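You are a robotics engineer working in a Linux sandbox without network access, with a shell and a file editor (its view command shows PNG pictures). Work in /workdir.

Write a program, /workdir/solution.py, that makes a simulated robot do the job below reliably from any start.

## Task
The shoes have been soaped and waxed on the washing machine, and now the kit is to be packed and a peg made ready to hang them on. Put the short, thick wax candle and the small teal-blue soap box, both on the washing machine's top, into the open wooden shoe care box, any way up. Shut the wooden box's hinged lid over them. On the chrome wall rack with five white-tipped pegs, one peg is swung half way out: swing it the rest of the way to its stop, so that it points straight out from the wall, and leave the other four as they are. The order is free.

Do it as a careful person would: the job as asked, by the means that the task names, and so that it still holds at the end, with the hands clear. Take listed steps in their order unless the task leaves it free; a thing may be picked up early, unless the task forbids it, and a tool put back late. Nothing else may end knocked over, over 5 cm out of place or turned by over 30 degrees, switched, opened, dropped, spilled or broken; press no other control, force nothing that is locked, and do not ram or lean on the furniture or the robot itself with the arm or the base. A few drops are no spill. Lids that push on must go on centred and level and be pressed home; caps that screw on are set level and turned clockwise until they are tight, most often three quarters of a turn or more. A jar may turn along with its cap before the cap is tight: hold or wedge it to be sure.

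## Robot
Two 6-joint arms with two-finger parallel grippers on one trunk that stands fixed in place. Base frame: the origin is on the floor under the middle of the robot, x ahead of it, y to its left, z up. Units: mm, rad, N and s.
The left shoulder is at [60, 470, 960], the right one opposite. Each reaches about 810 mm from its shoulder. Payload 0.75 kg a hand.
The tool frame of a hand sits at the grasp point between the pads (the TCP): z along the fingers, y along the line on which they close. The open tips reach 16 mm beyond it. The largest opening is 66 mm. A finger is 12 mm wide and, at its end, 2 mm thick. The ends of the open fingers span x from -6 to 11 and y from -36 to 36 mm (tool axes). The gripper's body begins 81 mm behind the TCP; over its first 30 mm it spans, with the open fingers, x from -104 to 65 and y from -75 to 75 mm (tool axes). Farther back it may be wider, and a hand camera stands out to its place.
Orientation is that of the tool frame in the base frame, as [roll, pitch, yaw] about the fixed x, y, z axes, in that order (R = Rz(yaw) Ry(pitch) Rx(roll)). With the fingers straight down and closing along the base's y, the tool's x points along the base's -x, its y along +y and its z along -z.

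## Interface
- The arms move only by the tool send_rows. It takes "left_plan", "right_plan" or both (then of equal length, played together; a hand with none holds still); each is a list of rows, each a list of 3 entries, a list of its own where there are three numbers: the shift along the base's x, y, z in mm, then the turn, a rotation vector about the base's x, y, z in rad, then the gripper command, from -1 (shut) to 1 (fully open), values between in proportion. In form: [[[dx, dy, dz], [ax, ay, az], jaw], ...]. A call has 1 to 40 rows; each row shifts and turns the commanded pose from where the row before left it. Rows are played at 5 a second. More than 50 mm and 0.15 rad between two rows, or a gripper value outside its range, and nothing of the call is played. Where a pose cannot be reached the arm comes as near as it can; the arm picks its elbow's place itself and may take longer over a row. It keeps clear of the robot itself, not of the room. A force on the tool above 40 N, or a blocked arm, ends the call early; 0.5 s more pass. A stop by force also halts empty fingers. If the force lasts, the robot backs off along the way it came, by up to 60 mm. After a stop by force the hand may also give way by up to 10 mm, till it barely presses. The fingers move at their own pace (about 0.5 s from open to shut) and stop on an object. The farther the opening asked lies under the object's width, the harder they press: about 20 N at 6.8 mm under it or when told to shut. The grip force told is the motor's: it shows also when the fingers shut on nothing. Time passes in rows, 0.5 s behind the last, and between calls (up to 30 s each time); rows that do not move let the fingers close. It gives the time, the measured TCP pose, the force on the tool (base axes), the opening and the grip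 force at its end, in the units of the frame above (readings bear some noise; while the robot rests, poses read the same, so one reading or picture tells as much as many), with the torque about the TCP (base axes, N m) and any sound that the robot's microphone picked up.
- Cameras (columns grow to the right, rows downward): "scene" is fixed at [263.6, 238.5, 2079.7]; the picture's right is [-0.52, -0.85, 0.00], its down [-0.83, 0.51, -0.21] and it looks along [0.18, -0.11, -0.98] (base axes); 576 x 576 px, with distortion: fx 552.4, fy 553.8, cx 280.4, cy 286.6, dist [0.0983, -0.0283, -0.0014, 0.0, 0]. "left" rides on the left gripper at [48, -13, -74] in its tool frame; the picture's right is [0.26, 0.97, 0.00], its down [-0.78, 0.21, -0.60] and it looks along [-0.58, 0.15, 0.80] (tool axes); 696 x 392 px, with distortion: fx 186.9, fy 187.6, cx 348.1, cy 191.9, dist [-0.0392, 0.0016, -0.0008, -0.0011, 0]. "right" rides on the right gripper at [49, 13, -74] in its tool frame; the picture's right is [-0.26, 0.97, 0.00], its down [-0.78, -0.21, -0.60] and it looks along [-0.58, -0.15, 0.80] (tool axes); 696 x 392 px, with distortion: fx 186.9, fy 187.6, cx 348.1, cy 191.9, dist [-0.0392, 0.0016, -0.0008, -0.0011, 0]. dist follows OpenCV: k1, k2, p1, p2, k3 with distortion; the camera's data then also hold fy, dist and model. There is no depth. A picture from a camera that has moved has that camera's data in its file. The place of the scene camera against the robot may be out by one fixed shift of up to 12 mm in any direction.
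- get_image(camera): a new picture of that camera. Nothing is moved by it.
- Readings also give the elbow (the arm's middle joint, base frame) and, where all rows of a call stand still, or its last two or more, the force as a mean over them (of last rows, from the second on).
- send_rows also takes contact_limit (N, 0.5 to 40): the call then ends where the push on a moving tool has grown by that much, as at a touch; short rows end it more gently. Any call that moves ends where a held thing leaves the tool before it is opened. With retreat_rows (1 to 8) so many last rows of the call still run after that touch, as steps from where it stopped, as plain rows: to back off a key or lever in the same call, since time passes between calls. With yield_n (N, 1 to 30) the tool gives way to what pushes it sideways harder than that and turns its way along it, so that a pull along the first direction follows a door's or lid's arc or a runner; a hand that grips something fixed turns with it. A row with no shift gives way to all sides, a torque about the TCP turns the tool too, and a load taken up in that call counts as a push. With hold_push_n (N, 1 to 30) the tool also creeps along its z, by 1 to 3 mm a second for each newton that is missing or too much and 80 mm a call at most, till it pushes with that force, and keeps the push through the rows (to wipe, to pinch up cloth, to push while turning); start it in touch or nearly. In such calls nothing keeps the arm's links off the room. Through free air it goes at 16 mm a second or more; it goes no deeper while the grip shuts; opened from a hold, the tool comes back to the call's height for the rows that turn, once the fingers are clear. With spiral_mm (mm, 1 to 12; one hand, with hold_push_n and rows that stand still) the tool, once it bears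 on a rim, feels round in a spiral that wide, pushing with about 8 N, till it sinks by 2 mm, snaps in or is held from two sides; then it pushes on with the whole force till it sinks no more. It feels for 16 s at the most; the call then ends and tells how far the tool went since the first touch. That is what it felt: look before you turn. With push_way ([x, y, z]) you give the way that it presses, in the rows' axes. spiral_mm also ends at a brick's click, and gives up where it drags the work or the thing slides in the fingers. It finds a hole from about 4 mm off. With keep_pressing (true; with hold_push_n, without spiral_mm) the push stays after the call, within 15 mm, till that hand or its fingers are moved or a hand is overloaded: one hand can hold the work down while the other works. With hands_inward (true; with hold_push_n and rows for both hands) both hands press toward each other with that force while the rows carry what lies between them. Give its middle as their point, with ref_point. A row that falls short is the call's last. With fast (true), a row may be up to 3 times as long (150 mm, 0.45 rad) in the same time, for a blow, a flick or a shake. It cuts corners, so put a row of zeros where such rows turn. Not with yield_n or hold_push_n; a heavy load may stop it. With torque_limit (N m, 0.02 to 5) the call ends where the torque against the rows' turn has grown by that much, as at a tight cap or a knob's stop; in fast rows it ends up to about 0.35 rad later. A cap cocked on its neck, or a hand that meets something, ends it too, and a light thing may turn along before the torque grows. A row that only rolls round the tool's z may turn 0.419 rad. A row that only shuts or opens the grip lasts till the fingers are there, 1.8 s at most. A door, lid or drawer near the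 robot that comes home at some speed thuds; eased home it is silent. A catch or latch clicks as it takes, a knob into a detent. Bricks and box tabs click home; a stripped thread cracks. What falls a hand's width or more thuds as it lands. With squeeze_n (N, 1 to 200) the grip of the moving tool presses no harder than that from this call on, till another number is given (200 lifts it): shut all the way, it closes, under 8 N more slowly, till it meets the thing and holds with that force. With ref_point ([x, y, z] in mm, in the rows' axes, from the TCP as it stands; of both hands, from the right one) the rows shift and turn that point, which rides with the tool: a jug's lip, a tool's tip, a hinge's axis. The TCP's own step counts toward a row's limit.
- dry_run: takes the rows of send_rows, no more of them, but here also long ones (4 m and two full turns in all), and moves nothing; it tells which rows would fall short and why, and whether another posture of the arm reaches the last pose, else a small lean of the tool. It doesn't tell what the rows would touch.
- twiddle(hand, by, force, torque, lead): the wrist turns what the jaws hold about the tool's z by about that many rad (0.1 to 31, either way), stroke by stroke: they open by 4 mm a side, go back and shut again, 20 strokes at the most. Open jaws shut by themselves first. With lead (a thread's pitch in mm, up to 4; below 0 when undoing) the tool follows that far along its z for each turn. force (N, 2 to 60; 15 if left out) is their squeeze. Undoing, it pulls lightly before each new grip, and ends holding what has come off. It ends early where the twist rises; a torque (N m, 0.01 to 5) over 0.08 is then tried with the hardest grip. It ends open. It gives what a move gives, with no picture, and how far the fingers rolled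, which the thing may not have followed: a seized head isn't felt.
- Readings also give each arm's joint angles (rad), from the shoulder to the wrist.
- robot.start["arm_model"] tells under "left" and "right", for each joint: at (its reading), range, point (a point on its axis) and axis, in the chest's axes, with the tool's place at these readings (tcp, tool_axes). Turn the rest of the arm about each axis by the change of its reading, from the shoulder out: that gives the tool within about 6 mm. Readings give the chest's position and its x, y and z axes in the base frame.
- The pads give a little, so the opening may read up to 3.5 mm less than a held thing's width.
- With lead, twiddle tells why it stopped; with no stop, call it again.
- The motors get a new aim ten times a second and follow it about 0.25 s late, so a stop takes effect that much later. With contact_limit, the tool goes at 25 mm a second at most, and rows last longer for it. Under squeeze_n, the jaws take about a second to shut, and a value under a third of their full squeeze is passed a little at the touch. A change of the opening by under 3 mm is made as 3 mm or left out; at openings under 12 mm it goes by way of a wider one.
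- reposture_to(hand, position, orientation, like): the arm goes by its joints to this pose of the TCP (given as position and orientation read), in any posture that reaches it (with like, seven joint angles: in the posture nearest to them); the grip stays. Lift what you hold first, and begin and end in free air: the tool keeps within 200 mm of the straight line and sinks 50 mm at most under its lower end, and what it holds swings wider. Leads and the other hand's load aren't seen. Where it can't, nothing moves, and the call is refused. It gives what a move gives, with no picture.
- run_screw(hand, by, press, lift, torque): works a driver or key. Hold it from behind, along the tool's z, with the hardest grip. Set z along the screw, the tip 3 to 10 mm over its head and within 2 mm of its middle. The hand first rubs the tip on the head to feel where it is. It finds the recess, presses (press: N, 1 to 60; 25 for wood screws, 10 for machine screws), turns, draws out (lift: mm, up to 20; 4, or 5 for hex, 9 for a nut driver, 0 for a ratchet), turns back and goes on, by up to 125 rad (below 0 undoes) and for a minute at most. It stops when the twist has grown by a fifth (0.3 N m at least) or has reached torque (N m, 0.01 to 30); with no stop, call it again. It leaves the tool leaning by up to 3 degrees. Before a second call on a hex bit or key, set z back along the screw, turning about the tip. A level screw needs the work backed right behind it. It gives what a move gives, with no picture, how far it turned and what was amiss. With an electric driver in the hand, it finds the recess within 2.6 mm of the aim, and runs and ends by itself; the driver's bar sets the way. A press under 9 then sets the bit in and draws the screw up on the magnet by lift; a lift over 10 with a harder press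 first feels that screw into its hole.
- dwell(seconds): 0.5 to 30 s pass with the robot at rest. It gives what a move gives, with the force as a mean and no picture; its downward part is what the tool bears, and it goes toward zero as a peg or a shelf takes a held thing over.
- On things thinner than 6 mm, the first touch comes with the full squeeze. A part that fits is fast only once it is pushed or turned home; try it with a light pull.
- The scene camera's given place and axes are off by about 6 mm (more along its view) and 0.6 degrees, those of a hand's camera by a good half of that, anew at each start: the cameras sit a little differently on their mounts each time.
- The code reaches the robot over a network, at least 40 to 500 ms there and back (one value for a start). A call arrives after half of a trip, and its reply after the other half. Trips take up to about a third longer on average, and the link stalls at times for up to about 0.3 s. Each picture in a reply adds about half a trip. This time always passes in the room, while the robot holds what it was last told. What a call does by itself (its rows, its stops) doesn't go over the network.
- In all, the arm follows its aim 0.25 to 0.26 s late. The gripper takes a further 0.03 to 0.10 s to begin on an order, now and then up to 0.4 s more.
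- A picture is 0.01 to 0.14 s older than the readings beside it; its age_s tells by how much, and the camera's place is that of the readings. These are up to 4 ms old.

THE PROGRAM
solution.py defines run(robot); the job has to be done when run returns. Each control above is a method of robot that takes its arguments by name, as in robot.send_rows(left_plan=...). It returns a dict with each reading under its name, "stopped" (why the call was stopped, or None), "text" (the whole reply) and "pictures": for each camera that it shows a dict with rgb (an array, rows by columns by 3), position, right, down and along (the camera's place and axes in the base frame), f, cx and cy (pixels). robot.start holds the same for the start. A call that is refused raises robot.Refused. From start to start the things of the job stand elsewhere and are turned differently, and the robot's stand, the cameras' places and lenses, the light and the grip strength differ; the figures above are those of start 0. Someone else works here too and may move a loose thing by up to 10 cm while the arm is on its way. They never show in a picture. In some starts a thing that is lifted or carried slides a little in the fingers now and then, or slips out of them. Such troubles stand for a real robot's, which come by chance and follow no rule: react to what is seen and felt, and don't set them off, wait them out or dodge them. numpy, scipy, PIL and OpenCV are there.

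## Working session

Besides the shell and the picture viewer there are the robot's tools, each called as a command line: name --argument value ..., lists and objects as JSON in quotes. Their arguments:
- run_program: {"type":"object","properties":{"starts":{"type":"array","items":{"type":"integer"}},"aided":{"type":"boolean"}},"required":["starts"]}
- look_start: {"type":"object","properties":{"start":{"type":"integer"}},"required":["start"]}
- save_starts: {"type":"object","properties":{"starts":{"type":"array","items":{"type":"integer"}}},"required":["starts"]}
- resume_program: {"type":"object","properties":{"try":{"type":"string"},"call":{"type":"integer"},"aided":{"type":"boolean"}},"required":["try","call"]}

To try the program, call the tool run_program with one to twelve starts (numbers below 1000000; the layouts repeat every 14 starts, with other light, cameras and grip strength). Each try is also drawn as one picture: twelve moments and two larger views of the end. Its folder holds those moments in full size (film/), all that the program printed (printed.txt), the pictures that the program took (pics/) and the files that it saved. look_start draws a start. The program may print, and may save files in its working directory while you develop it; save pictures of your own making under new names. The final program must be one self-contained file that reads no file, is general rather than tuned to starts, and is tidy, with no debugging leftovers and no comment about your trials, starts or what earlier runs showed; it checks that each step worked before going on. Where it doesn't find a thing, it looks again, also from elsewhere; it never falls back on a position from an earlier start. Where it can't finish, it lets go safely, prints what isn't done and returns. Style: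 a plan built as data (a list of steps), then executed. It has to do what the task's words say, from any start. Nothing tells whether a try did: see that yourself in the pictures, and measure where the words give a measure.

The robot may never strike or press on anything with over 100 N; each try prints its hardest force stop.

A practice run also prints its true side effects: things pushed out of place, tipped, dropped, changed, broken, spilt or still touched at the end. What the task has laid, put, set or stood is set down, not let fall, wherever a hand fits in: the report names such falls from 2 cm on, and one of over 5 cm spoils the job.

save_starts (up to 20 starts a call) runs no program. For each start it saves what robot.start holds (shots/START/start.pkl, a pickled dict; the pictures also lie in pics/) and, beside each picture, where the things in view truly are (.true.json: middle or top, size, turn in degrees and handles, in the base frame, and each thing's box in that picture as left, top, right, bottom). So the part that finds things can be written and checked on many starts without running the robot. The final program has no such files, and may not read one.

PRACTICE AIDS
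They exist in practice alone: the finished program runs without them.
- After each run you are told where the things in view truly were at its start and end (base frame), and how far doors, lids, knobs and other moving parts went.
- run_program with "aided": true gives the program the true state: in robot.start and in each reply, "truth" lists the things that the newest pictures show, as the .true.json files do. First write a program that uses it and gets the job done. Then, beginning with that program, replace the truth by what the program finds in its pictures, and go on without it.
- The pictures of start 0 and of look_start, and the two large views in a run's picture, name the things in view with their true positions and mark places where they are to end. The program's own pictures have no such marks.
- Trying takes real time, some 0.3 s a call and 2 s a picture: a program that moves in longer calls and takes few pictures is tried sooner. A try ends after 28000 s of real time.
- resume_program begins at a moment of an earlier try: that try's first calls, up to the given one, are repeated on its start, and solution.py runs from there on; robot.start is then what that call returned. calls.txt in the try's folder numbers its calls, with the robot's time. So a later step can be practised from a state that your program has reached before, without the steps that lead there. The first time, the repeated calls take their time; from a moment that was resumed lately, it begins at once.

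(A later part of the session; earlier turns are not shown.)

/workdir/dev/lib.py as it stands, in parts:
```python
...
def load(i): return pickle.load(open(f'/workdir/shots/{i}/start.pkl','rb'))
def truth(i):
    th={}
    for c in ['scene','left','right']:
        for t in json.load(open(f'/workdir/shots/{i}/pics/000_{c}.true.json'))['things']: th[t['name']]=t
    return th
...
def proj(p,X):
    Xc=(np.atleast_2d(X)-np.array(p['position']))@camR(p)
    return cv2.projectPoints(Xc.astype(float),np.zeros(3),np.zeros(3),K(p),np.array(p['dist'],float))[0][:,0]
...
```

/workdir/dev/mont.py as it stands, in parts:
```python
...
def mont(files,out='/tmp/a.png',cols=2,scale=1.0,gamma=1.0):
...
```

```bash
cd /workdir; ls -la . dev; cat dev/p1_geometry.py
```

```text
.:
total 36
drwxr-xr-x  7 agent agent 4096 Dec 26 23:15 .
drwxr-xr-x 22 root  root  4096 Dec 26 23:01 ..
drwxr-xr-x  2 agent agent 4096 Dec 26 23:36 dev
drwxr-xr-x  2 agent agent 4096 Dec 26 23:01 pics
drwxr-xr-x  5 agent agent 4096 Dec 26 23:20 runs
drwxr-xr-x 22 agent agent 4096 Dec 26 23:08 shots
-rw-r--r--  1 agent agent 5221 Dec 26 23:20 solution.py
drwxr-xr-x  3 agent agent 4096 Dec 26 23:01 start0

dev:
total 148
drwxr-xr-x 2 agent agent  4096 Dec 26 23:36 .
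drwxr-xr-x 7 agent agent  4096 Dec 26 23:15 ..
-rw-r--r-- 1 agent agent  3407 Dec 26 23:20 base0.py
-rw-r--r-- 1 agent agent  2378 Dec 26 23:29 cal.py
-rw-r--r-- 1 agent agent 65190 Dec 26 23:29 errs.pkl
-rw-r--r-- 1 agent agent  3017 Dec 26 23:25 fing.py
-rw-r--r-- 1 agent agent  2697 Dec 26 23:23 fit0.py
-rw-r--r-- 1 agent agent  5154 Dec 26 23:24 fit1.py
-rw-r--r-- 1 agent agent   436 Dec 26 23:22 lag.py
-rw-r--r-- 1 agent agent  2802 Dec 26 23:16 lib.py
-rw-r--r-- 1 agent agent   850 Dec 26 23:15 mont.py
-rw-r--r-- 1 agent agent  6863 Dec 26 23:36 p1_geometry.py
-rw-r--r-- 1 agent agent  8660 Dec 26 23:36 p2_vision.py
-rw-r--r-- 1 agent agent 12343 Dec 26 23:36 p3_world.py
-rw-r--r-- 1 agent agent  1563 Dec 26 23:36 tscene.py
"""Pack the soap box and the candle, shut the wooden box and swing the peg out.

The things are known by their shapes and colours. Their outlines are fitted to every
picture, which tells both where they are and where the hand truly is. Grasps, places
and routes are then searched for against that model. Units are mm and rad.
"""
import copy
import itertools
from collections import namedtuple

import cv2
import numpy as np
from scipy import ndimage
from scipy.spatial import ConvexHull
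from scipy.spatial.transform import Rotation

DEG = np.pi / 180
UP = np.array([0.0, 0.0, 1.0])
FINGERS_DOWN = np.diag([-1.0, 1.0, -1.0])


# ---------------------------------------------------------------- geometry

def turn(vector):
    return cv2.Rodrigues(np.asarray(vector, float))[0]


def rx(angle):
    return turn([angle, 0, 0])


def ry(angle):
    return turn([0, angle, 0])


def rz(angle):
    return turn([0, 0, angle])


def bearing(vector):
    return np.arctan2(vector[1], vector[0])


def length(vector):
    return np.linalg.norm(vector, axis=-1)


def ramp(value, low, high):
    return np.clip((value - low) / (high - low), 0, 1)


class Pose(namedtuple("Pose", "p R")):
    """A place and an orientation."""

    def carry(self, points):
        return np.asarray(points, float) @ self.R.T + self.p

    def local(self, points):
        return (points - self.p) @ self.R

    def times(self, other):
        return Pose(self.carry(other.p), self.R @ other.R)

    def inverse(self):
        return Pose(-self.p @ self.R, self.R.T)

    def shifted(self, shift):
        return Pose(self.p + shift, self.R)

    def backed(self, distance):
        return self.shifted(-distance * self.R[:, 2])

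    def moved(self, change):
        """The pose after a shift and a turn about its own place, six numbers in all."""
        return Pose(self.p + change[:3], turn(change[3:]) @ self.R)

    def to(self, other):
        """The shift and turn that lead to the other pose."""
        return np.r_[other.p - self.p, Rotation.from_matrix(other.R @ self.R.T).as_rotvec()]

    def line(self, other, count):
        return [self.moved(self.to(other) * t) for t in np.linspace(0, 1, count + 1)[1:]]


class Shape:
    """A convex solid, with points along its edges and throughout its volume."""

    def __init__(self, corners, spacing=8.0):
        self.corners = np.array(corners, float)
        self.low, self.high = self.corners.min(0), self.corners.max(0)
        hull = ConvexHull(self.corners)
        self.planes = np.unique(hull.equations.round(5), axis=0)
        normals, samples = hull.equations[:, :3], []
        for face, neighbours in enumerate(hull.neighbors):
            for k, other in enumerate(neighbours):
                if other > face and normals[face] @ normals[other] < 0.9999:
                    a, b = self.corners[np.delete(hull.simplices[face], k)]
                    count = max(1, round(length(b - a) / spacing))
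                    samples += [(a + t * (b - a), (b - a) / length(b - a), normals[face], normals[other])
                                for t in (np.arange(count) + 0.5) / count]
        self.edge, self.tangent, self.normal_a, self.normal_b = np.array(samples).transpose(1, 0, 2)
        grid = np.array(list(itertools.product(*(
            np.linspace(a, b, int((b - a) / 16) + 2) for a, b in zip(self.low, self.high)))))
        inside = (grid @ self.planes[:, :3].T + self.planes[:, 3]).max(1) < 0.1
        self.cloud = np.vstack([self.corners, self.edge, grid[inside]])

    def hit(self, origin, rays):
        """How far each ray goes before it enters the solid."""
        facing = rays @ self.planes[:, :3].T
        reach = -(self.planes[:, :3] @ origin + self.planes[:, 3]) / np.where(facing == 0, 1e-9, facing)
        enter = np.where(facing < 0, reach, -np.inf).max(1)
        leave = np.where(facing >= 0, reach, np.inf).min(1)
        return np.where((enter < leave) & (leave > 0), np.maximum(enter, 0), np.inf)

    def distance(self, points):
        """The signed distance of each point from the solid's bounding block."""
        beyond = np.maximum(self.low - points, points - self.high)
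        return length(np.maximum(beyond, 0)) + np.minimum(beyond.max(1), 0)


def block(xs, ys, zs, spacing=8.0):
    return Shape(list(itertools.product(xs, ys, zs)), spacing)


def cylinder(radius, zs, spacing=6.0):
    return Shape([(radius * np.cos(a), radius * np.sin(a), z)
                  for a in np.arange(24) * 15 * DEG for z in zs], spacing)


def finger(side, grow=0.0):
    """The wedge of one finger in the tool frame, with the gripper shut."""
    levels = [(16 + grow, -0.5, 9.5, 0, 2), (-45, -21, 27, 3, 27), (-81, -28, 27, 4, 28)]
    return Shape([(x, side * y, z) for z, x0, x1, y0, y1 in levels
                  for x in (x0 - grow, x1 + grow) for y in (y0 - grow, y1 + grow)])


Body = namedtuple("Body", "name shape pose")

# The wooden box: origin under its middle, x along its length, hinge on the +y side.
BOX_INSIDE = np.array([120.0, 65.0])
BOX_FLOOR, BOX_RIM = 9.0, 120.0
BOX_WALLS = [block((-128.6, 128.6), (65, 74.2), (0, BOX_RIM)),
             block((-128.6, 128.6), (-74.2, -65), (0, BOX_RIM)),
             block((120, 128.6), (-74.2, 74.2), (0, BOX_RIM)),
             block((-128.6, -120), (-74.2, 74.2), (0, BOX_RIM))]
BOX_BOTTOM = block((-126, 126), (-72, 72), (2, BOX_FLOOR), 300)
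HINGE = np.array([0.0, 77.0, BOX_RIM])
LID_WIDTH, LID_THICKNESS, LID_OPEN = 152.0, 8.0, 100 * DEG
LID = block((-130, 130), (-LID_WIDTH, -1), (0.5, LID_THICKNESS - 0.5))
CLASP = block((-25, 25), (-LID_WIDTH - 14, -LID_WIDTH), (-14, 10))
WORKTOP_HEIGHT = 850.0

# The loose things: their shape about their middle, and the ways in which they can rest.
SHAPES = {"soap": block((-44.2, 44.2), (-19.2, 19.2), (-30.2, 30.2), 5), "candle": cylinder(21.0, (-24.8, 24.8))}
RESTS = {"soap": [np.eye(3), rx(90 * DEG), ry(90 * DEG)], "candle": [np.eye(3), ry(90 * DEG)]}

# The peg: origin in its white tip, x along it towards its pivot.
PEG_LENGTH, PEG_RADIUS, TIP_RADIUS = 350.0, 5.7, 8.5
PEG = block((-9, PEG_LENGTH), (-8, 8), (-8, 8), 50)

# The hand in the tool frame, and the links of the arm, each with z along it.
FULL_OPENING = 66.0
FINGERTIP, PAD = np.array([4.5, 0.0, 16.0]), np.array([4.0, 0.0, 0.0])
FINGERS = {side: finger(side) for side in (-1, 1)}
FINGER_SHADES = {side: finger(side, 3.0) for side in (-1, 1)}
FINGER_OUTLINE = np.array([[-21.8, 5.6, -50], [-0.3, 0.2, 16], [9.5, 0.6, 16], [17.0, 15.9, -20]])
PALM = [block((-32, 32), (-75, 75), (-113, -81), 12), block((-106, -32), (-27, 27), (-150, -81), 12),
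        block((-35, 35), (-38, 38), (-225, -113), 12)]
HAND_CAMERA = block((38, 66), (-26, 26), (-108, -68), 12)
FOREARM = [block((-22, 22), (-24, 24), (-40, 190), 12), block((-32, 32), (-50, 50), (190, 325), 12)]
UPPER_ARM = block((-45, 45), (-45, 45), (0, 340), 50)
```

```bash
cd /workdir; cat dev/p2_vision.py; cat dev/p3_world.py
```

```text
# ---------------------------------------------------------------- pictures

class View:
    """One picture, with its lens and with maps of how well each pixel fits each colour."""

    def __init__(self, camera, picture):
        self.camera = camera
        u, _, v = np.linalg.svd(np.array([picture["right"], picture["down"], picture["along"]], float).T)
        self.given = Pose(np.array(picture["position"], float), u @ v)
        self.focus = np.array([picture["f"], picture.get("fy", picture["f"])], float)
        self.centre = np.array([picture["cx"], picture["cy"]], float)
        self.dist = np.array(picture.get("dist", np.zeros(5)), float)
        self.rgb = cv2.GaussianBlur(np.asarray(picture["rgb"], np.float32), (0, 0), 0.8) + 6
        red, green, blue = np.log(self.rgb).transpose(2, 0, 1)
        warm, leafy, light = red - blue, green - (red + blue) / 2, self.rgb.mean(2)
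        plain = abs(warm) < max(0.35, np.percentile(abs(warm), 20))
        pale = plain & (light >= np.percentile(light[plain], 65))
        warm, leafy = warm - np.median(warm[pale]), leafy - np.median(leafy[pale])
        self.light, self.warm = light / np.median(light[pale]), warm
        self.maps = {
            "box": ramp(warm, 0.25, 0.6) * ramp(leafy, 0.3, 0.2),
            "soap": ramp(-warm, 0.12, 0.5) * ramp(leafy, -0.1, -0.03) * ramp(leafy, 0.25, 0.17),
            "candle": (np.clip(warm, -0.05, 0.25) * 3.5 + 0.5) * np.minimum(self.light, 1.7) * ramp(warm, 0.55, 0.4),
            "hand": ramp(self.light, 0.55, 0.25) * ramp(abs(warm), 0.45, 0.25)}

    def project(self, eye, points):
        seen = eye.local(np.atleast_2d(points))
        x, y = seen[:, :2].T / np.maximum(seen[:, 2], 1e-3)
        r2 = x * x + y * y
        k1, k2, p1, p2, k3 = self.dist
        radial = 1 + r2 * (k1 + r2 * (k2 + r2 * k3))
        pixels = np.c_[x * radial + 2 * p1 * x * y + p2 * (r2 + 2 * x * x),
                       y * radial + 2 * p2 * x * y + p1 * (r2 + 2 * y * y)] * self.focus + self.centre
        pixels[(r2 > 1.6 * np.sum((self.centre / self.focus) ** 2)) | (seen[:, 2] < 5)] = -1000
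        return pixels

    def rays(self, eye, pixels):
        lens = np.array([[self.focus[0], 0, self.centre[0]], [0, self.focus[1], self.centre[1]], [0, 0, 1]])
        flat = cv2.undistortPointsIter(np.array(pixels, float).reshape(-1, 1, 2), lens, self.dist,
                                       None, None, (cv2.TERM_CRITERIA_COUNT, 20, 0))[:, 0]
        rays = np.c_[flat, np.ones(len(flat))] @ eye.R.T
        return rays / length(rays)[:, None]

    def shows(self, pixels):
        return np.all((pixels > 4) & (pixels < np.array(self.light.shape[::-1]) - 5), axis=-1)

    @staticmethod
    def read(image, pixels):
        return ndimage.map_coordinates(image, [pixels[..., 1], pixels[..., 0]], order=1, mode="nearest")

    def outward(self, eye, points, tangents, away):
        """Where edge points fall in the picture, and the way across each edge on the given side."""
        pixels = self.project(eye, points)
        along = self.project(eye, points + 0.5 * tangents) - pixels
        across = np.c_[along[:, 1], -along[:, 0]] / (length(along)[:, None] + 1e-9)
        side = np.sum((self.project(eye, points + 0.5 * away) - pixels) * across, axis=1)
        return pixels, across * np.sign(side)[:, None]

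    def edges(self, name, pixels, across, reach):
        """On each line across an outline: where the named colour ends, and whether it does."""
        steps = np.arange(-reach - 4, reach + 4.1, 0.5)
        lines = pixels[:, None] + across[:, None] * steps[:, None]
        fall = -2 * ndimage.gaussian_filter1d(self.read(self.maps[name], lines), 2, order=1, axis=1)
        fall *= (abs(steps) <= reach) * (1 - 0.4 * (steps / reach) ** 2)
        best, rows = fall.argmax(1), np.arange(len(lines))
        colours = np.stack([self.read(self.rgb[..., c], lines) for c in range(3)], axis=-1)
        change = colours[rows, np.maximum(best - 6, 0)] - colours[rows, best + 6]
        slope = -ndimage.gaussian_filter1d(np.sum(colours * change[:, None], axis=2), 1.5, order=1, axis=1)
        weight = np.maximum(slope, 0) ** 3 * (abs(steps - steps[best, None]) <= 2.5) + 1e-9 * (fall > 0)
        offset = weight @ steps / (weight.sum(1) + 1e-12)
        return pixels + across * offset[:, None], fall[rows, best] > 0.04

    def spots(self, image, radius, count):
        """The round patches of about this radius that stand out most from all around them."""
        smooth = cv2.GaussianBlur(image.astype(np.float32), (0, 0), max(0.3 * radius, 0.5))
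        ring = np.sort([ndimage.shift(smooth, (1.5 * radius + 1.5) * np.array([np.sin(a), np.cos(a)]),
                                      order=0, mode="nearest") for a in np.arange(12) * 30 * DEG], axis=0)
        contrast = cv2.GaussianBlur(smooth - ring[6:11].mean(0), (0, 0), max(0.3 * radius, 0.5))
        v, u = np.nonzero((contrast == ndimage.maximum_filter(contrast, int(2 * radius) + 1)) & (contrast > 0.04))
        order = np.argsort(-contrast[v, u])[:count]
        return np.c_[u, v][order].astype(float), contrast[v, u][order]

    def rod_contrast(self, eye, tip, heading, shades):
        """How clearly a peg with this tip and heading stands out from both sides, and how much of it shows."""
        way = rz(heading)[:, 0]
        points = tip + np.linspace(20, 0.7 * PEG_LENGTH, 30)[:, None] * way
        points = points[self.shows(self.project(eye, points)) & unshaded(eye.p, points, shades)]
        if len(points) < 8:
            return 0.0
        side = np.cross(way, points - eye.p)
        side *= PEG_RADIUS / length(side)[:, None]
        pixels = self.project(eye, points)
        half = self.project(eye, points + side) - pixels
        inner = self.read(self.light, pixels[:, None] + half[:, None] * np.linspace(-0.7, 0.7, 7)[:, None])
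        rim = half * (1.2 + 2 / (length(half)[:, None] + 1e-6))
        one, other = self.read(self.light, pixels + rim), self.read(self.light, pixels - rim)
        ridge = np.maximum(inner.max(1) - np.maximum(one, other), 0) + np.maximum(np.minimum(one, other) - inner.min(1), 0)
        return float(np.mean(np.sqrt(np.minimum(ridge / (one + other), 0.3))) ** 2)


def depths(origin, rays, bodies):
    """For each body and ray: how far the ray goes before it meets the body."""
    return np.array([b.shape.hit(b.pose.local(origin), rays @ b.pose.R) for b in bodies]
                    + [np.full(len(rays), 1e6)])


def unshaded(origin, points, bodies):
    distance = length(points - origin)
    return depths(origin, (points - origin) / distance[:, None], bodies).min(0) > distance - 2


def robust_fit(residuals, start, mean, spread, scale):
    """A few Gauss-Newton steps on pixel residuals under a Gaussian prior; gives the state and its covariance."""
    state, steps = start.copy(), 0.01 * np.sqrt(np.diag(spread))
    misfit = residuals(state)
    slopes = np.array([(residuals(state + step * unit) - misfit) / step
                       for step, unit in zip(steps, np.eye(len(state)))]).T
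    prior = np.linalg.inv(spread)
    for _ in range(4):
        now = misfit + slopes @ (state - start)
        weight = 1 / (1 + (now / scale) ** 2) / (2 * scale) ** 2
        information = slopes.T @ (slopes * weight[:, None]) + prior
        state -= np.linalg.solve(information, slopes.T @ (weight * now) + prior @ (state - mean))
    return state, np.linalg.inv(information)


def camera_mount(view, tool, opening):
    """Where a hand camera sits in the tool frame, found from the outline of the fingers in its picture."""
    given, change = tool.inverse().times(view.given), np.zeros(6)
    points, tangents, away = [], [], []
    for side in (-1, 1):
        corners = (FINGER_OUTLINE + [0, opening / 2, 0]) * [1, side, 1]
        for a, b, count in zip(corners, corners[1:], (22, 3, 14)):
            points += list(np.linspace(a, b, count + 2)[1:-1])
            tangents += [(b - a) / length(b - a)] * count
            away += [((a + b) / 2 - corners.mean(0)) / 20] * count
    points, spread = np.array(points), np.diag(np.repeat([3.5, 0.3 * DEG], 3) ** 2)
    for reach in (16, 12, 8, 5, 3, 3):
        pixels, across = view.outward(given.moved(change), points, np.array(tangents), np.array(away))
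        found, good = view.edges("hand", pixels, across, reach)

        def residuals(x):
            return np.sum((view.project(given.moved(x), points) - found) * across, axis=1)[good]

        change, _ = robust_fit(residuals, change, np.zeros(6), spread, max(reach / 4, 0.7))
    return given.moved(change) if np.sum(abs(residuals(change)) < 1) > len(points) / 2 else given


# ---------------------------------------------------------------- what is where

# What is estimated, with the doubt about each number before it is seen.
# Cameras and hands: the shift and turn from where they are read to where they are.
# Box: x, y, heading. Soap and candle: x, y, heading, height over the top. Peg: tip and heading.
DOUBTS = {"scene": [9] * 3 + [0.6 * DEG] * 3, "left": [4] * 3 + [3 * DEG] * 3, "right": [4] * 3 + [3 * DEG] * 3,
          "top": [15], "box": [60, 60, 20 * DEG], "lid": [4 * DEG],
          "soap": [50, 50, 25 * DEG, 2], "candle": [50, 50, 25 * DEG, 2], "peg": [50, 50, 50, 1 * DEG]}
# How far each may be expected to wander from one picture to the next.
DRIFTS = {"scene": [1] * 3 + [0.03 * DEG] * 3, "box": [3, 3, 1 * DEG], "lid": [0.5 * DEG],
          "soap": [6, 6, 6 * DEG, 0.5], "candle": [6, 6, 6 * DEG, 0.5]}
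SLOTS = dict(zip(DOUBTS, np.split(np.arange(sum(map(len, DOUBTS.values()))),
                                  np.cumsum([len(doubt) for doubt in DOUBTS.values()]))))
GOOD_FIT = {"box": 0.6, "soap": 0.5, "candle": 0.55}

# A picture with what the robot knew as it was taken: the camera in the tool frame, the tool as read,
# and a function that gives the bodies of the robot that may hide things.
Shot = namedtuple("Shot", "view mount tool shades")


class World:
    """A Kalman filter over the places of the things and the errors of the cameras and hands."""

    def __init__(self):
        self.state = np.zeros(sum(map(len, DOUBTS.values())))
        self.state[SLOTS["top"]], self.state[SLOTS["lid"]] = WORKTOP_HEIGHT, LID_OPEN
        self.spread = np.diag(np.concatenate(list(DOUBTS.values())) ** 2)
        self.known, self.rests = set(), {}

    def __getitem__(self, name):
        values = self.state[SLOTS[name]]
        return values if len(values) > 1 else values[0]

    def clone(self):
        return copy.deepcopy(self)

    def adopt(self, other):
        self.__dict__.update(other.__dict__)

    def plant(self, name, values, rest=None):
        """Start the estimate of one thing afresh."""
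        slot = SLOTS[name]
        self.state[slot] = values
        self.spread[slot, :] = self.spread[:, slot] = 0
        self.spread[slot, slot] = np.square(DOUBTS[name])
        self.known.add(name)
        self.rests[name] = rest

    def loosen(self, name, doubts):
        self.spread[SLOTS[name], SLOTS[name]] += np.square(doubts)

    def follow_arm(self, side, joint_change):
        """The error of a hand's reading changes with the posture: forget part of it."""
        slot = SLOTS[side]
        kept = np.exp(-np.repeat([0.08 + 0.5 * joint_change, 0.01 + 0.1 * joint_change], 3))
        self.state[slot] *= kept
        self.spread[slot, :] *= kept[:, None]
        self.spread[:, slot] *= kept
        self.loosen(side, DOUBTS[side] * np.sqrt(1 - kept ** 2))

    def pose(self, name):
        if name == "box":
            x, y, heading = self["box"]
            return Pose(np.array([x, y, self["top"]]), rz(heading))
        if name == "lid":
            return self.lid_at(self["lid"])
        if name == "peg":
            return Pose(self["peg"][:3], rz(self["peg"][3]))
        x, y, heading, lift = self[name]
        half_height = abs(self.rests[name][2]) @ SHAPES[name].high
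        return Pose(np.array([x, y, self["top"] + lift + half_height]), rz(heading) @ self.rests[name])

    def lid_at(self, angle):
        return self.pose("box").times(Pose(HINGE, rx(-angle)))

    def bodies(self, name):
        if name not in self.known:
            return []
        if name == "box":
            pose = self.pose("box")
            return [Body(name, s, pose) for s in BOX_WALLS + [BOX_BOTTOM]] + [Body(name, LID, self.pose("lid"))]
        return [Body(name, PEG if name == "peg" else SHAPES[name], self.pose(name))]

    def all_bodies(self):
        return [body for name in ("box", "soap", "candle", "peg") for body in self.bodies(name)]

    def over_box(self, point):
        return bool(np.all(abs(self.pose("box").local(point)[:2]) < BOX_INSIDE))

    def true_pose(self, side, read):
        return read.moved(self[side])

    def read_pose(self, side, true):
        return true.moved(-self[side])

    def eye(self, shot):
        if shot.mount is None:
            return shot.view.given.moved(self["scene"])
        return self.true_pose(shot.view.camera, shot.tool).times(shot.mount)

    def outline(self, shot, name):
        """The points of a thing's outline that the picture should show: body, point, pixel and way outward."""
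        view, eye, own = shot.view, self.eye(shot), self.bodies(name)
        others = [b for b in self.all_bodies() if b.name != name] + shot.shades(self)
        parts = []
        for k, (_, shape, pose) in enumerate(own):
            sight = pose.local(eye.p) - shape.edge
            rim = (np.sum(sight * shape.normal_a, 1) > 0) != (np.sum(sight * shape.normal_b, 1) > 0)
            points = pose.carry(shape.edge[rim])
            pixels, across = view.outward(eye, points, shape.tangent[rim] @ pose.R.T,
                                          (shape.normal_a + shape.normal_b)[rim] @ pose.R.T)
            parts.append((np.full(len(points), k), shape.edge[rim], pixels, across, length(points - eye.p)))
        body, point, pixel, across, distance = map(np.concatenate, zip(*parts))
        keep = view.shows(pixel)
        if keep.any():
            outside, inside = (view.rays(eye, (pixel + step * across)[keep]) for step in (2.5, -1.0))
            hidden = np.minimum(depths(eye.p, outside, others), depths(eye.p, inside, others)).min(0)
            keep[keep] = (hidden > distance[keep] - 3) & (depths(eye.p, outside, own).min(0) >= 1e6)
        return body[keep], point[keep], pixel[keep], across[keep]

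    def update(self, names, residuals, prior, scale):
        """Fit the named parts of the state to the residuals; the rest follows by its correlation."""
        free = np.concatenate([SLOTS[name] for name in names])
        mean, spread = prior

        def at(values):
            self.state[free] = values
            return residuals()

        before = spread[np.ix_(free, free)]
        values, after = robust_fit(at, self.state[free], mean[free], before, scale)
        gain = np.linalg.solve(before, spread[free]).T
        self.state = mean + gain @ (values - mean[free])
        self.spread = spread - gain @ (before - after) @ gain.T

    def fit(self, shot, name, reaches):
        """Draw a thing's outline onto the picture's edges. Gives the share of it that then matches."""
        prior, view = (self.state.copy(), self.spread.copy()), shot.view
        for reach in reaches:
            body, point, pixel, across = self.outline(shot, name)
            if len(body) < 10:
                return 0.0
            found, good = view.edges(name, pixel, across, reach)

            def residuals():
                poses = [b.pose for b in self.bodies(name)]
                points = (np.einsum("nij,nj->ni", np.array([p.R for p in poses])[body], point)
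                          + np.array([p.p for p in poses])[body])
                return np.sum((view.project(self.eye(shot), points) - found) * across, axis=1)[good]

            self.update([view.camera, "top", name] + ["lid"] * (name == "box"), residuals, prior, max(reach / 4, 0.8))
        slack = 1.0 + 1.2 * view.focus[0] / length(self.pose(name).p - self.eye(shot).p)
        return float(np.sum(ramp(abs(residuals()), 1.5 * slack, 0.5 * slack)) / (len(body) + 3))

    def seeds(self, shot, name):
        """Places near the height of the top where the picture has the thing's colour."""
        view, eye = shot.view, self.eye(shot)
        level = self["top"] + (BOX_RIM if name == "box" else 40)
        if name == "candle":
            step, corner = 3.0, self.pose("box").p[:2] - 400
            grid = np.mgrid[0:800:step, 0:800:step].T + corner
            pixels = view.project(eye, np.c_[grid.reshape(-1, 2), np.full(grid.size // 2, level)]).reshape(grid.shape)
            plan = view.read(view.maps[name] * (view.warm > 0.02), pixels) * view.shows(pixels)
            places = view.spots(plan, 22 / step, 5)[0] * step + corner
            return [np.r_[place, level] for place in places]
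        mask = ndimage.binary_opening(view.maps[name] > 0.6, iterations=2 if name == "box" else 1)
        labels, count = ndimage.label(ndimage.binary_closing(mask, iterations=3))
        areas, seeds = np.bincount(labels.ravel())[1:], []
        for label in np.argsort(-areas)[:4] + 1:
            ray = view.rays(eye, ndimage.center_of_mass(labels == label)[::-1])[0]
            distance = (level - eye.p[2]) / min(ray[2], -1e-3)
            place, area = eye.p + distance * ray, areas[label - 1] * (distance / view.focus[0]) ** 2
            if area > (12000 if name == "box" else 300) and length(place[:2]) < 1100:
                seeds.append(place)
        return seeds

    def search(self, shot, name):
        """Look for a thing all over the picture. Gives the best fit's score and the world that goes with it."""
        trials = []
        for seed in self.seeds(shot, name):
            if name == "box":
                starts = [(np.r_[seed[:2], a * DEG], None, 1.0) for a in range(0, 360, 20)]
            else:
                lift = BOX_FLOOR if self.over_box(seed) else 0
                starts = [(np.r_[seed[:2], a * DEG, lift], rest, 0.92 if k else 1.0)
                          for k, rest in enumerate(RESTS[name])
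                          for a in (range(0, 180, 45) if k or name == "soap" else [0])]
            for values, rest, liking in starts:
                trial = self.clone()
                trial.plant(name, values, rest)
                score = trial.fit(shot, name, (30, 20, 12, 6) if name == "box" else (14, 8, 5))
                trials.append((score * liking, liking, trial.state[SLOTS[name]], rest))
        best = (0.0, self)
        for _, liking, values, rest in sorted(trials, key=lambda t: -t[0])[:4]:
            trial = self.clone()
            if name != "box":
                values[3] = BOX_FLOOR if self.over_box(np.r_[values[:2], 0]) else 0
            trial.plant(name, values, rest)
            score = trial.fit(shot, name, (12, 8, 5, 3, 3) if name == "box" else (6, 4, 3, 3)) * liking
            if score > best[0] and trial.plausible(shot, name):
                best = (score, trial)
        return best

    def plausible(self, shot, name):
        """Whether a fitted thing has its colour inside its outline and stands where a thing can stand."""
        _, _, pixel, across = self.outline(shot, name)
        if len(pixel) < 14:
            return False
        view, inside = shot.view, pixel - 3.5 * across
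        if name == "box":
            return np.mean(view.read(view.maps[name], inside)) > 0.5
        pose = self.pose(name)
        walls = min(b.shape.distance(b.pose.local(pose.p[None]))[0] for b in self.bodies("box"))
        if name == "soap":
            return walls > 8 and np.mean(view.read(view.maps[name], inside)) > 0.45
        return walls > 8 and np.median(view.read(view.warm, inside)) > 0.06 and np.median(view.read(view.light, inside)) > 0.5

    def should_show(self, shot, name):
        return name in self.known and len(self.outline(shot, name)[0]) >= (45 if name == "box" else 18)

    def observe(self, shot, names):
        """Take in a picture. Gives the names of the things that it showed."""
        for name, drift in DRIFTS.items():
            self.loosen(name, drift)
        seen = set()
        for name in names:
            if name != "box" and "box" not in self.known:
                break
            expected, score, best = self.should_show(shot, name), 0.0, self
            if expected:
                best = self.clone()
                wide = (24, 16, 10) if name == "box" else (14, 9)
                score = best.fit(shot, name, wide + (6, 4, 3, 3)) * best.plausible(shot, name)
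            if name not in self.known or (expected and score < GOOD_FIT[name] + 0.1):
                other_score, other = self.search(shot, name)
                if other_score > max(score, GOOD_FIT[name]) + 0.08:
                    score, best = other_score, other
            if score > GOOD_FIT[name]:
                self.adopt(best)
                seen.add(name)
        return seen
```

```bash
cd /workdir; cat dev/base0.py; cat dev/lib.py; cat dev/tscene.py; cat dev/mont.py
```

```text
import numpy as np, pickle
from scipy.spatial.transform import Rotation as Rot
DOWN=np.diag([-1.,1,-1])
def Rz(a): return Rot.from_euler('z',a,degrees=True).as_matrix()
def Ry(a): return Rot.from_euler('y',a,degrees=True).as_matrix()
def Rx(a): return Rot.from_euler('x',a,degrees=True).as_matrix()
def rz(a): c,s=np.cos(a),np.sin(a); return np.array([[c,-s,0],[s,c,0],[0,0,1.]])
def ry(a): c,s=np.cos(a),np.sin(a); return np.array([[c,0,s],[0,1.,0],[-s,0,c]])
L1,L2,L3,DL=305.8,300.0,199.8,0.196
LIM=np.array([[-3.05,3.05],[-1.815,1.22],[0.25,3.1],[-3.05,3.05],[-1.83,2.199],[-3.05,3.05]])
def SH(h): return np.array([60,470. if h=='left' else -470.,960])
def SG(h): return -1 if h=='left' else 1
def fk(h,q):
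    s=SG(h); A=rz(s*q[0]); e=SH(h)+L1*(A@ry(q[1]+DL))[:,2]; F=A@ry(q[1]+q[2]); w=e+L2*F[:,2]
    R=F@rz(s*q[3])@ry(q[4])@rz(s*q[5]); return w+L3*R[:,2],R
def ik(h,p,R,flip=False):
    s=SG(h); w=p-L3*R[:,2]-SH(h); d=np.linalg.norm(w)
    if d>L1+L2: return None
    psi=np.arctan2(w[1],w[0]); g=np.arctan2(np.hypot(w[0],w[1]),w[2])
    u=g-np.arccos((L1*L1+d*d-L2*L2)/(2*L1*d)); f=g+np.arccos((L2*L2+d*d-L1*L1)/(2*L2*d))
    M=(rz(psi)@ry(f)).T@R; k=-1 if flip else 1
    q=np.array([s*psi,u-DL,f-u+DL,s*np.arctan2(k*M[1,2],k*M[0,2]),k*np.arccos(np.clip(M[2,2],-1,1)),s*np.arctan2(k*M[2,1],-k*M[2,0])])
    return q if np.all((q>LIM[:,0])&(q<LIM[:,1])) else None
class Dev:
    def __init__(s,robot):
        s.robot=robot; s.r=robot.start; s.log=[]; s.moves=[]; s.cmd={h:s.pose(h) for h in('left','right')}; s.quiet=False
    def pose(s,h): return np.array(s.r[h+'_position']),Rot.from_euler('xyz',s.r[h+'_orientation']).as_matrix()
    def q(s,h): return np.delete(s.r[h+'_joint angles'],2)
    def play(s,h,poses,jaw,**kw):
        p0,R0=s.cmd[h]; rows=[]
        for p,R in poses:
            rows.append([(p-p0).tolist(),Rot.from_matrix(R@R0.T).as_rotvec().tolist(),jaw]); p0,R0=p,R
        s.r=r=s.robot.send_rows(**{h+'_plan':rows},**kw)
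        p1,R1=s.pose(h); s.cmd[h]=(p,R)
        s.moves.append((h,poses,{k:v for k,v in r.items() if k not in('pictures','truth')}))
        extra=[l for l in r['text'].split('\n') if not l.startswith(('left_','right_','chest','t:','left joints','right joints'))]
        if not s.quiet or extra: print(h,'t',r['t'],'n',len(rows),'tgt',p.round(0),'err',(p1-p).round(1),np.degrees(Rot.from_matrix(R1@R.T).as_rotvec()).round(1),'F',r[h+'_force'],'w',r[h+'_width'],extra)
    def line(s,h,p,R,jaw=1,step=30,**kw):
        p=np.array(p,float); p0,R0=s.cmd[h]; w=Rot.from_matrix(R@R0.T).as_rotvec()
        n=int(max(1,np.ceil(np.linalg.norm(p-p0)/step),np.ceil(np.linalg.norm(w)/0.12)))
        s.play(h,[(p0+(p-p0)*t,Rot.from_rotvec(w*t).as_matrix()@R0) for t in np.arange(1,n+1)/n],jaw,**kw)
    def joint(s,h,p,R,jaw=1,flip=False):
        q1=ik(h,np.array(p,float),R,flip)
        if q1 is None: print('no ik',p); return False
        q0=ik(h,*s.cmd[h],s.q(h)[4]<0)
        for n in range(1,41):
            P=[s.cmd[h]]+[fk(h,q0+(q1-q0)*t) for t in np.arange(1,n+1)/n]
            if all(np.linalg.norm(a[0]-b[0])<40 and Rot.from_matrix(a[1]@b[1].T).magnitude()<0.14 for a,b in zip(P,P[1:])): break
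        s.play(h,P[1:],jaw); return True
    def look(s,c):
        r=s.robot.get_image(camera=c); s.log.append((c,r,s.r))
        return {t['name']:t for t in (r.get('truth') or [])}
    def save(s): pickle.dump((s.log,s.moves),open('log.pkl','wb'))
import numpy as np, cv2, pickle, json, glob
from scipy.spatial.transform import Rotation as Rot
def load(i): return pickle.load(open(f'/workdir/shots/{i}/start.pkl','rb'))
def truth(i):
    th={}
    for c in ['scene','left','right']:
        for t in json.load(open(f'/workdir/shots/{i}/pics/000_{c}.true.json'))['things']: th[t['name']]=t
    return th
def camR(p): return np.array([p['right'],p['down'],p['along']],float).T
def K(p): return np.array([[p['f'],0,p['cx']],[0,p['fy'],p['cy']],[0,0,1.]])
def proj(p,X):
    Xc=(np.atleast_2d(X)-np.array(p['position']))@camR(p)
    return cv2.projectPoints(Xc.astype(float),np.zeros(3),np.zeros(3),K(p),np.array(p['dist'],float))[0][:,0]
def rays(p,uv):
    n=cv2.undistortPointsIter(np.array(uv,float).reshape(-1,1,2),K(p),np.array(p['dist'],float),None,None,(3,50,1e-9))[:,0]
    d=np.c_[n,np.ones(len(n))]@camR(p).T
    return d/np.linalg.norm(d,axis=1)[:,None]
def onz(p,uv,z):
    d=rays(p,uv); o=np.array(p['position']); return o+d*((z-o[2])/d[:,2])[:,None]
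def rpy(o): return Rot.from_euler('xyz',o).as_matrix()
def loadpic(path):
    p=json.load(open(path[:-4]+'.json')); p['rgb']=cv2.imread(path)[:,:,::-1].copy()
    for k in ['position','right','down','along','dist']: p[k]=np.array(p[k],float)
    return p
def Rz(a): return Rot.from_euler('z',a,degrees=True).as_matrix()
def cuboid_edges(c,s,R):
    E=[]
    for ax in range(3):
        o=[i for i in range(3) if i!=ax]
        for a in(-1,1):
            for b in(-1,1):
                p=np.zeros(3);p[o[0]]=a*s[o[0]]/2;p[o[1]]=b*s[o[1]]/2;q=p.copy();p[ax]=-s[ax]/2;q[ax]=s[ax]/2
                E.append((c+R@p,c+R@q))
    return E
def true_edges(th):
    E=[]
    b=th['shoe care box'];c=np.array(b['centre']);R=Rz(b['yaw'])
    E+=cuboid_edges(c,b['size'],R)
    E+=cuboid_edges(c+[0,0,4.5],[242,132,111],R)
    l=th['shoe care box lid'];Rl=R@Rot.from_euler('x',-l['now'],degrees=True).as_matrix()
    E+=cuboid_edges(np.array(l['centre']),[264,154,9],Rl)
    s=th['laundry soap box'];E+=cuboid_edges(np.array(s['centre']),s['size'],Rz(s['yaw']))
    k=th['pillar candle'];c=np.array(k['centre'])
    for z in(-25,25):
        P=[c+[22*np.cos(a),22*np.sin(a),z] for a in np.linspace(0,2*np.pi,13)];E+=list(zip(P[:-1],P[1:]))
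    a=th['second towel arm'];pv=np.array(a['pivot']);E.append((pv,pv+2*(np.array(a['centre'])-pv)))
    return E
def draw(p,E,sc=1,col=(0,255,0),im=None):
    if im is None: im=cv2.resize(p['rgb'][:,:,::-1],None,fx=sc,fy=sc,interpolation=cv2.INTER_CUBIC)
    for a,b in E:
        P=np.linspace(a,b,12); Xc=(P-p['position'])@camR(p)
        ok=(Xc[:,2]>10)&(np.hypot(Xc[:,0],Xc[:,1])<2.3*Xc[:,2])
        if ok.sum()<2: continue
        uv=(proj(p,P[ok])+0.5)*sc-0.5
        cv2.polylines(im,[(uv*16).astype(np.int32)],False,col,1,cv2.LINE_AA,4)
    return im
exec(''.join(open(f).read() for f in ['p1_geometry.py','p2_vision.py','p3_world.py']))
import lib,time,sys
from mont import mont
np.set_printoptions(precision=1,suppress=True,linewidth=200)
def wrap(a,m=360): return (a+m/2)%m-m/2
def report(w,th):
    s=f"top {w['top']:.0f}"
    if 'box' in w.known: s+=f" box {w['box'][:2]-th['shoe care box']['centre'][:2]} {wrap(w['box'][2]/DEG-th['shoe care box']['yaw']):.1f} lid {w['lid']/DEG:.1f}"
    if 'soap' in w.known: s+=f" soap {w['soap'][:2]-th['laundry soap box']['centre'][:2]} {wrap(w['soap'][2]/DEG-th['laundry soap box']['yaw'],180):.1f} r{int(abs(w.rests['soap'][2]).argmax())}"
    if 'candle' in w.known: s+=f" candle {w['candle'][:2]-th['pillar candle']['centre'][:2]} r{int(abs(w.rests['candle'][2]).argmax())}"
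    return s
for i in map(int,sys.argv[1:]):
    s=lib.load(i); th=lib.truth(i); w=World(); t=time.time()
    shot=Shot(View('scene',s['pictures']['scene']),None,None,lambda w:[])
    seen=w.observe(shot,['box','soap','candle'])
    print(i,report(w,th),[round(w.clone().fit(shot,n,(3,)),2) for n in sorted(seen)],round(time.time()-t,1))
    tool=Pose(np.array(s['left_position']),lib.rpy(s['left_orientation'])); v=View('left',s['pictures']['left']); m=camera_mount(v,tool,66)
    shot=Shot(v,m,tool,lambda w:[Body('hand',FINGER_SHADES[k],w.true_pose('left',tool).times(Pose(np.array([0,k*33.,0]),np.eye(3)))) for k in(-1,1)])
    seen=w.observe(shot,['box','soap','candle'])
    print('   ',report(w,th),{n:round(w.clone().fit(shot,n,(3,)),2) for n in sorted(seen)},round(time.time()-t,1))
import sys,cv2,numpy as np
def mont(files,out='/tmp/a.png',cols=2,scale=1.0,gamma=1.0):
    ims=[cv2.imread(f) if isinstance(f,str) else f for f in files]
    h=max(i.shape[0] for i in ims);w=max(i.shape[1] for i in ims)
    rows=(len(ims)+cols-1)//cols
    M=np.zeros((rows*h,cols*w,3),np.uint8)
    for k,(i,f) in enumerate(zip(ims,files)):
        i=i.copy()
        if isinstance(f,str): cv2.putText(i,f.split('/')[-1][:-4],(4,i.shape[0]-6),0,0.5,(0,255,255),1)
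        M[(k//cols)*h:(k//cols)*h+i.shape[0],(k%cols)*w:(k%cols)*w+i.shape[1]]=i
    if gamma!=1: M=(255*(M/255.)**gamma).astype(np.uint8)
    if scale!=1: M=cv2.resize(M,None,fx=scale,fy=scale,interpolation=cv2.INTER_AREA if scale<1 else cv2.INTER_CUBIC)
    cv2.imwrite(out,M)
if __name__=='__main__':
    mont(sys.argv[3:],cols=int(sys.argv[1]),scale=float(sys.argv[2]),gamma=0.8)
```

```bash
cd /workdir/dev; cat > crops.py <<'E'
import lib,numpy as np,cv2,sys
from mont import mont
ims=[]
for i in range(20):
    s=lib.load(i); th=lib.truth(i)
    for cam in ['scene','left']:
        p=s['pictures'][cam]
        p={k:(np.array(v) if isinstance(v,list) else v) for k,v in p.items()}
        if 'laundry soap box' not in th: continue
        uv=lib.proj(p,th['laundry soap box']['centre'])[0].astype(int)
        im=cv2.copyMakeBorder(p['rgb'][:,:,::-1],100,100,100,100,0)
        u,v=np.clip(uv+100,40,[im.shape[1]-40,im.shape[0]-40])
        c=cv2.resize(im[v-40:v+40,u-40:u+40],None,fx=2.4,fy=2.4,interpolation=cv2.INTER_CUBIC)
        cv2.putText(c,f'{i}{cam[0]}',(2,14),0,0.5,(0,255,255),1); ims.append(c)
mont(ims,cols=8,gamma=0.8)
E
python3 crops.py
```

```text
(no output)
```

View /tmp/a.png

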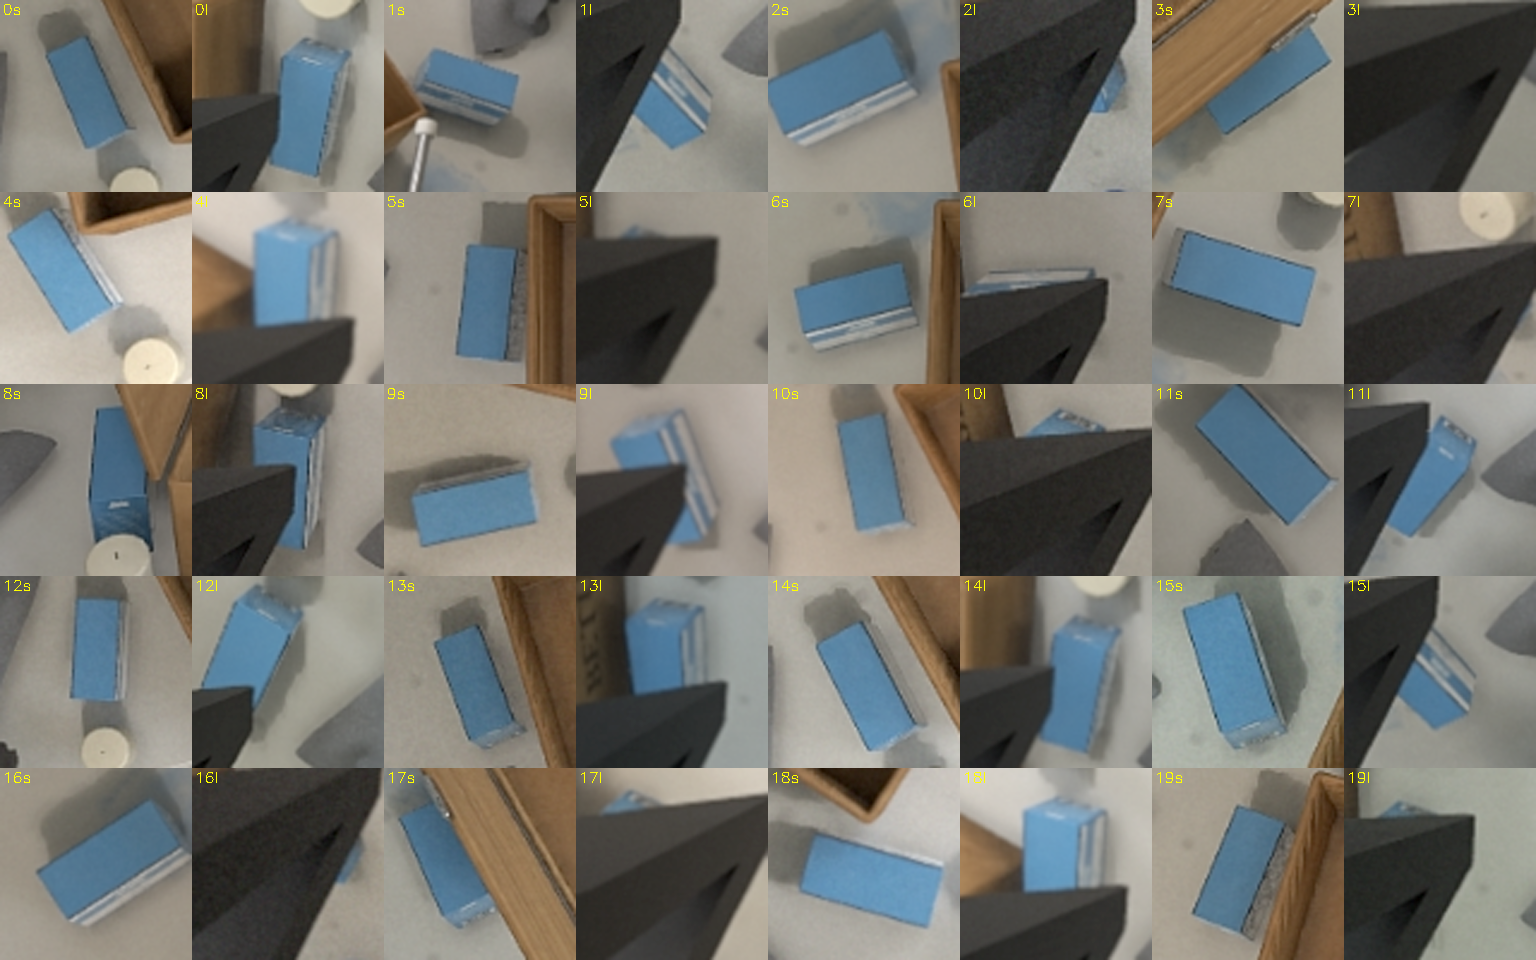

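```bash
cd /workdir/dev; ls ../runs/002_start5/pics/*.png ../runs/003_start9/pics/*.png ../runs/004_start12/pics/*.png | xargs -n1 basename | tr '\n' ' '; python3 - <<'E'
import glob
from mont import mont
f=sorted(glob.glob('../runs/003_start9/pics/*left.png'))[1:5]+sorted(glob.glob('../runs/002_start5/pics/*left.png'))[1:5]
mont(f,cols=2,gamma=0.8)
E
```

```text
000_left.png 000_right.png 000_scene.png 002_left.png 009_left.png 011_left.png 014_left.png 016_left.png 019_left.png 021_left.png 022_scene.png 024_left.png 027_left.png 029_left.png 032_left.png 036_right.png 038_right.png 039_scene.png 041_right.png 042_left.png 000_left.png 000_right.png 000_scene.png 002_left.png 004_left.png 007_left.png 009_left.png 012_left.png 014_left.png 016_left.png 019_left.png 021_left.png 024_left.png 027_scene.png 029_scene.png 031_scene.png 033_scene.png 035_scene.png 037_scene.png 039_scene.png 041_scene.png 042_left.png 044_left.png 046_left.png 000_left.png 000_right.png 000_scene.png 001_scene.png 002_left.png 004_left.png 009_left.png 013_left.png 018_left.png 022_left.png 027_left.png 032_left.png 036_left.png 041_left.png 045_left.png 050_left.png 054_left.png 059_left.png 064_left.png 068_left.png 071_left.png 073_left.png 077_left.png 079_left.png 082_left.png 085_scene.png 087_scene.png 089_scene.png 091_scene.png 093_scene.png 095_scene.png 097_scene.png 099_scene.png 101_scene.png 103_scene.png 105_scene.png 106_left.png 108_left.png 110_left.png 
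```

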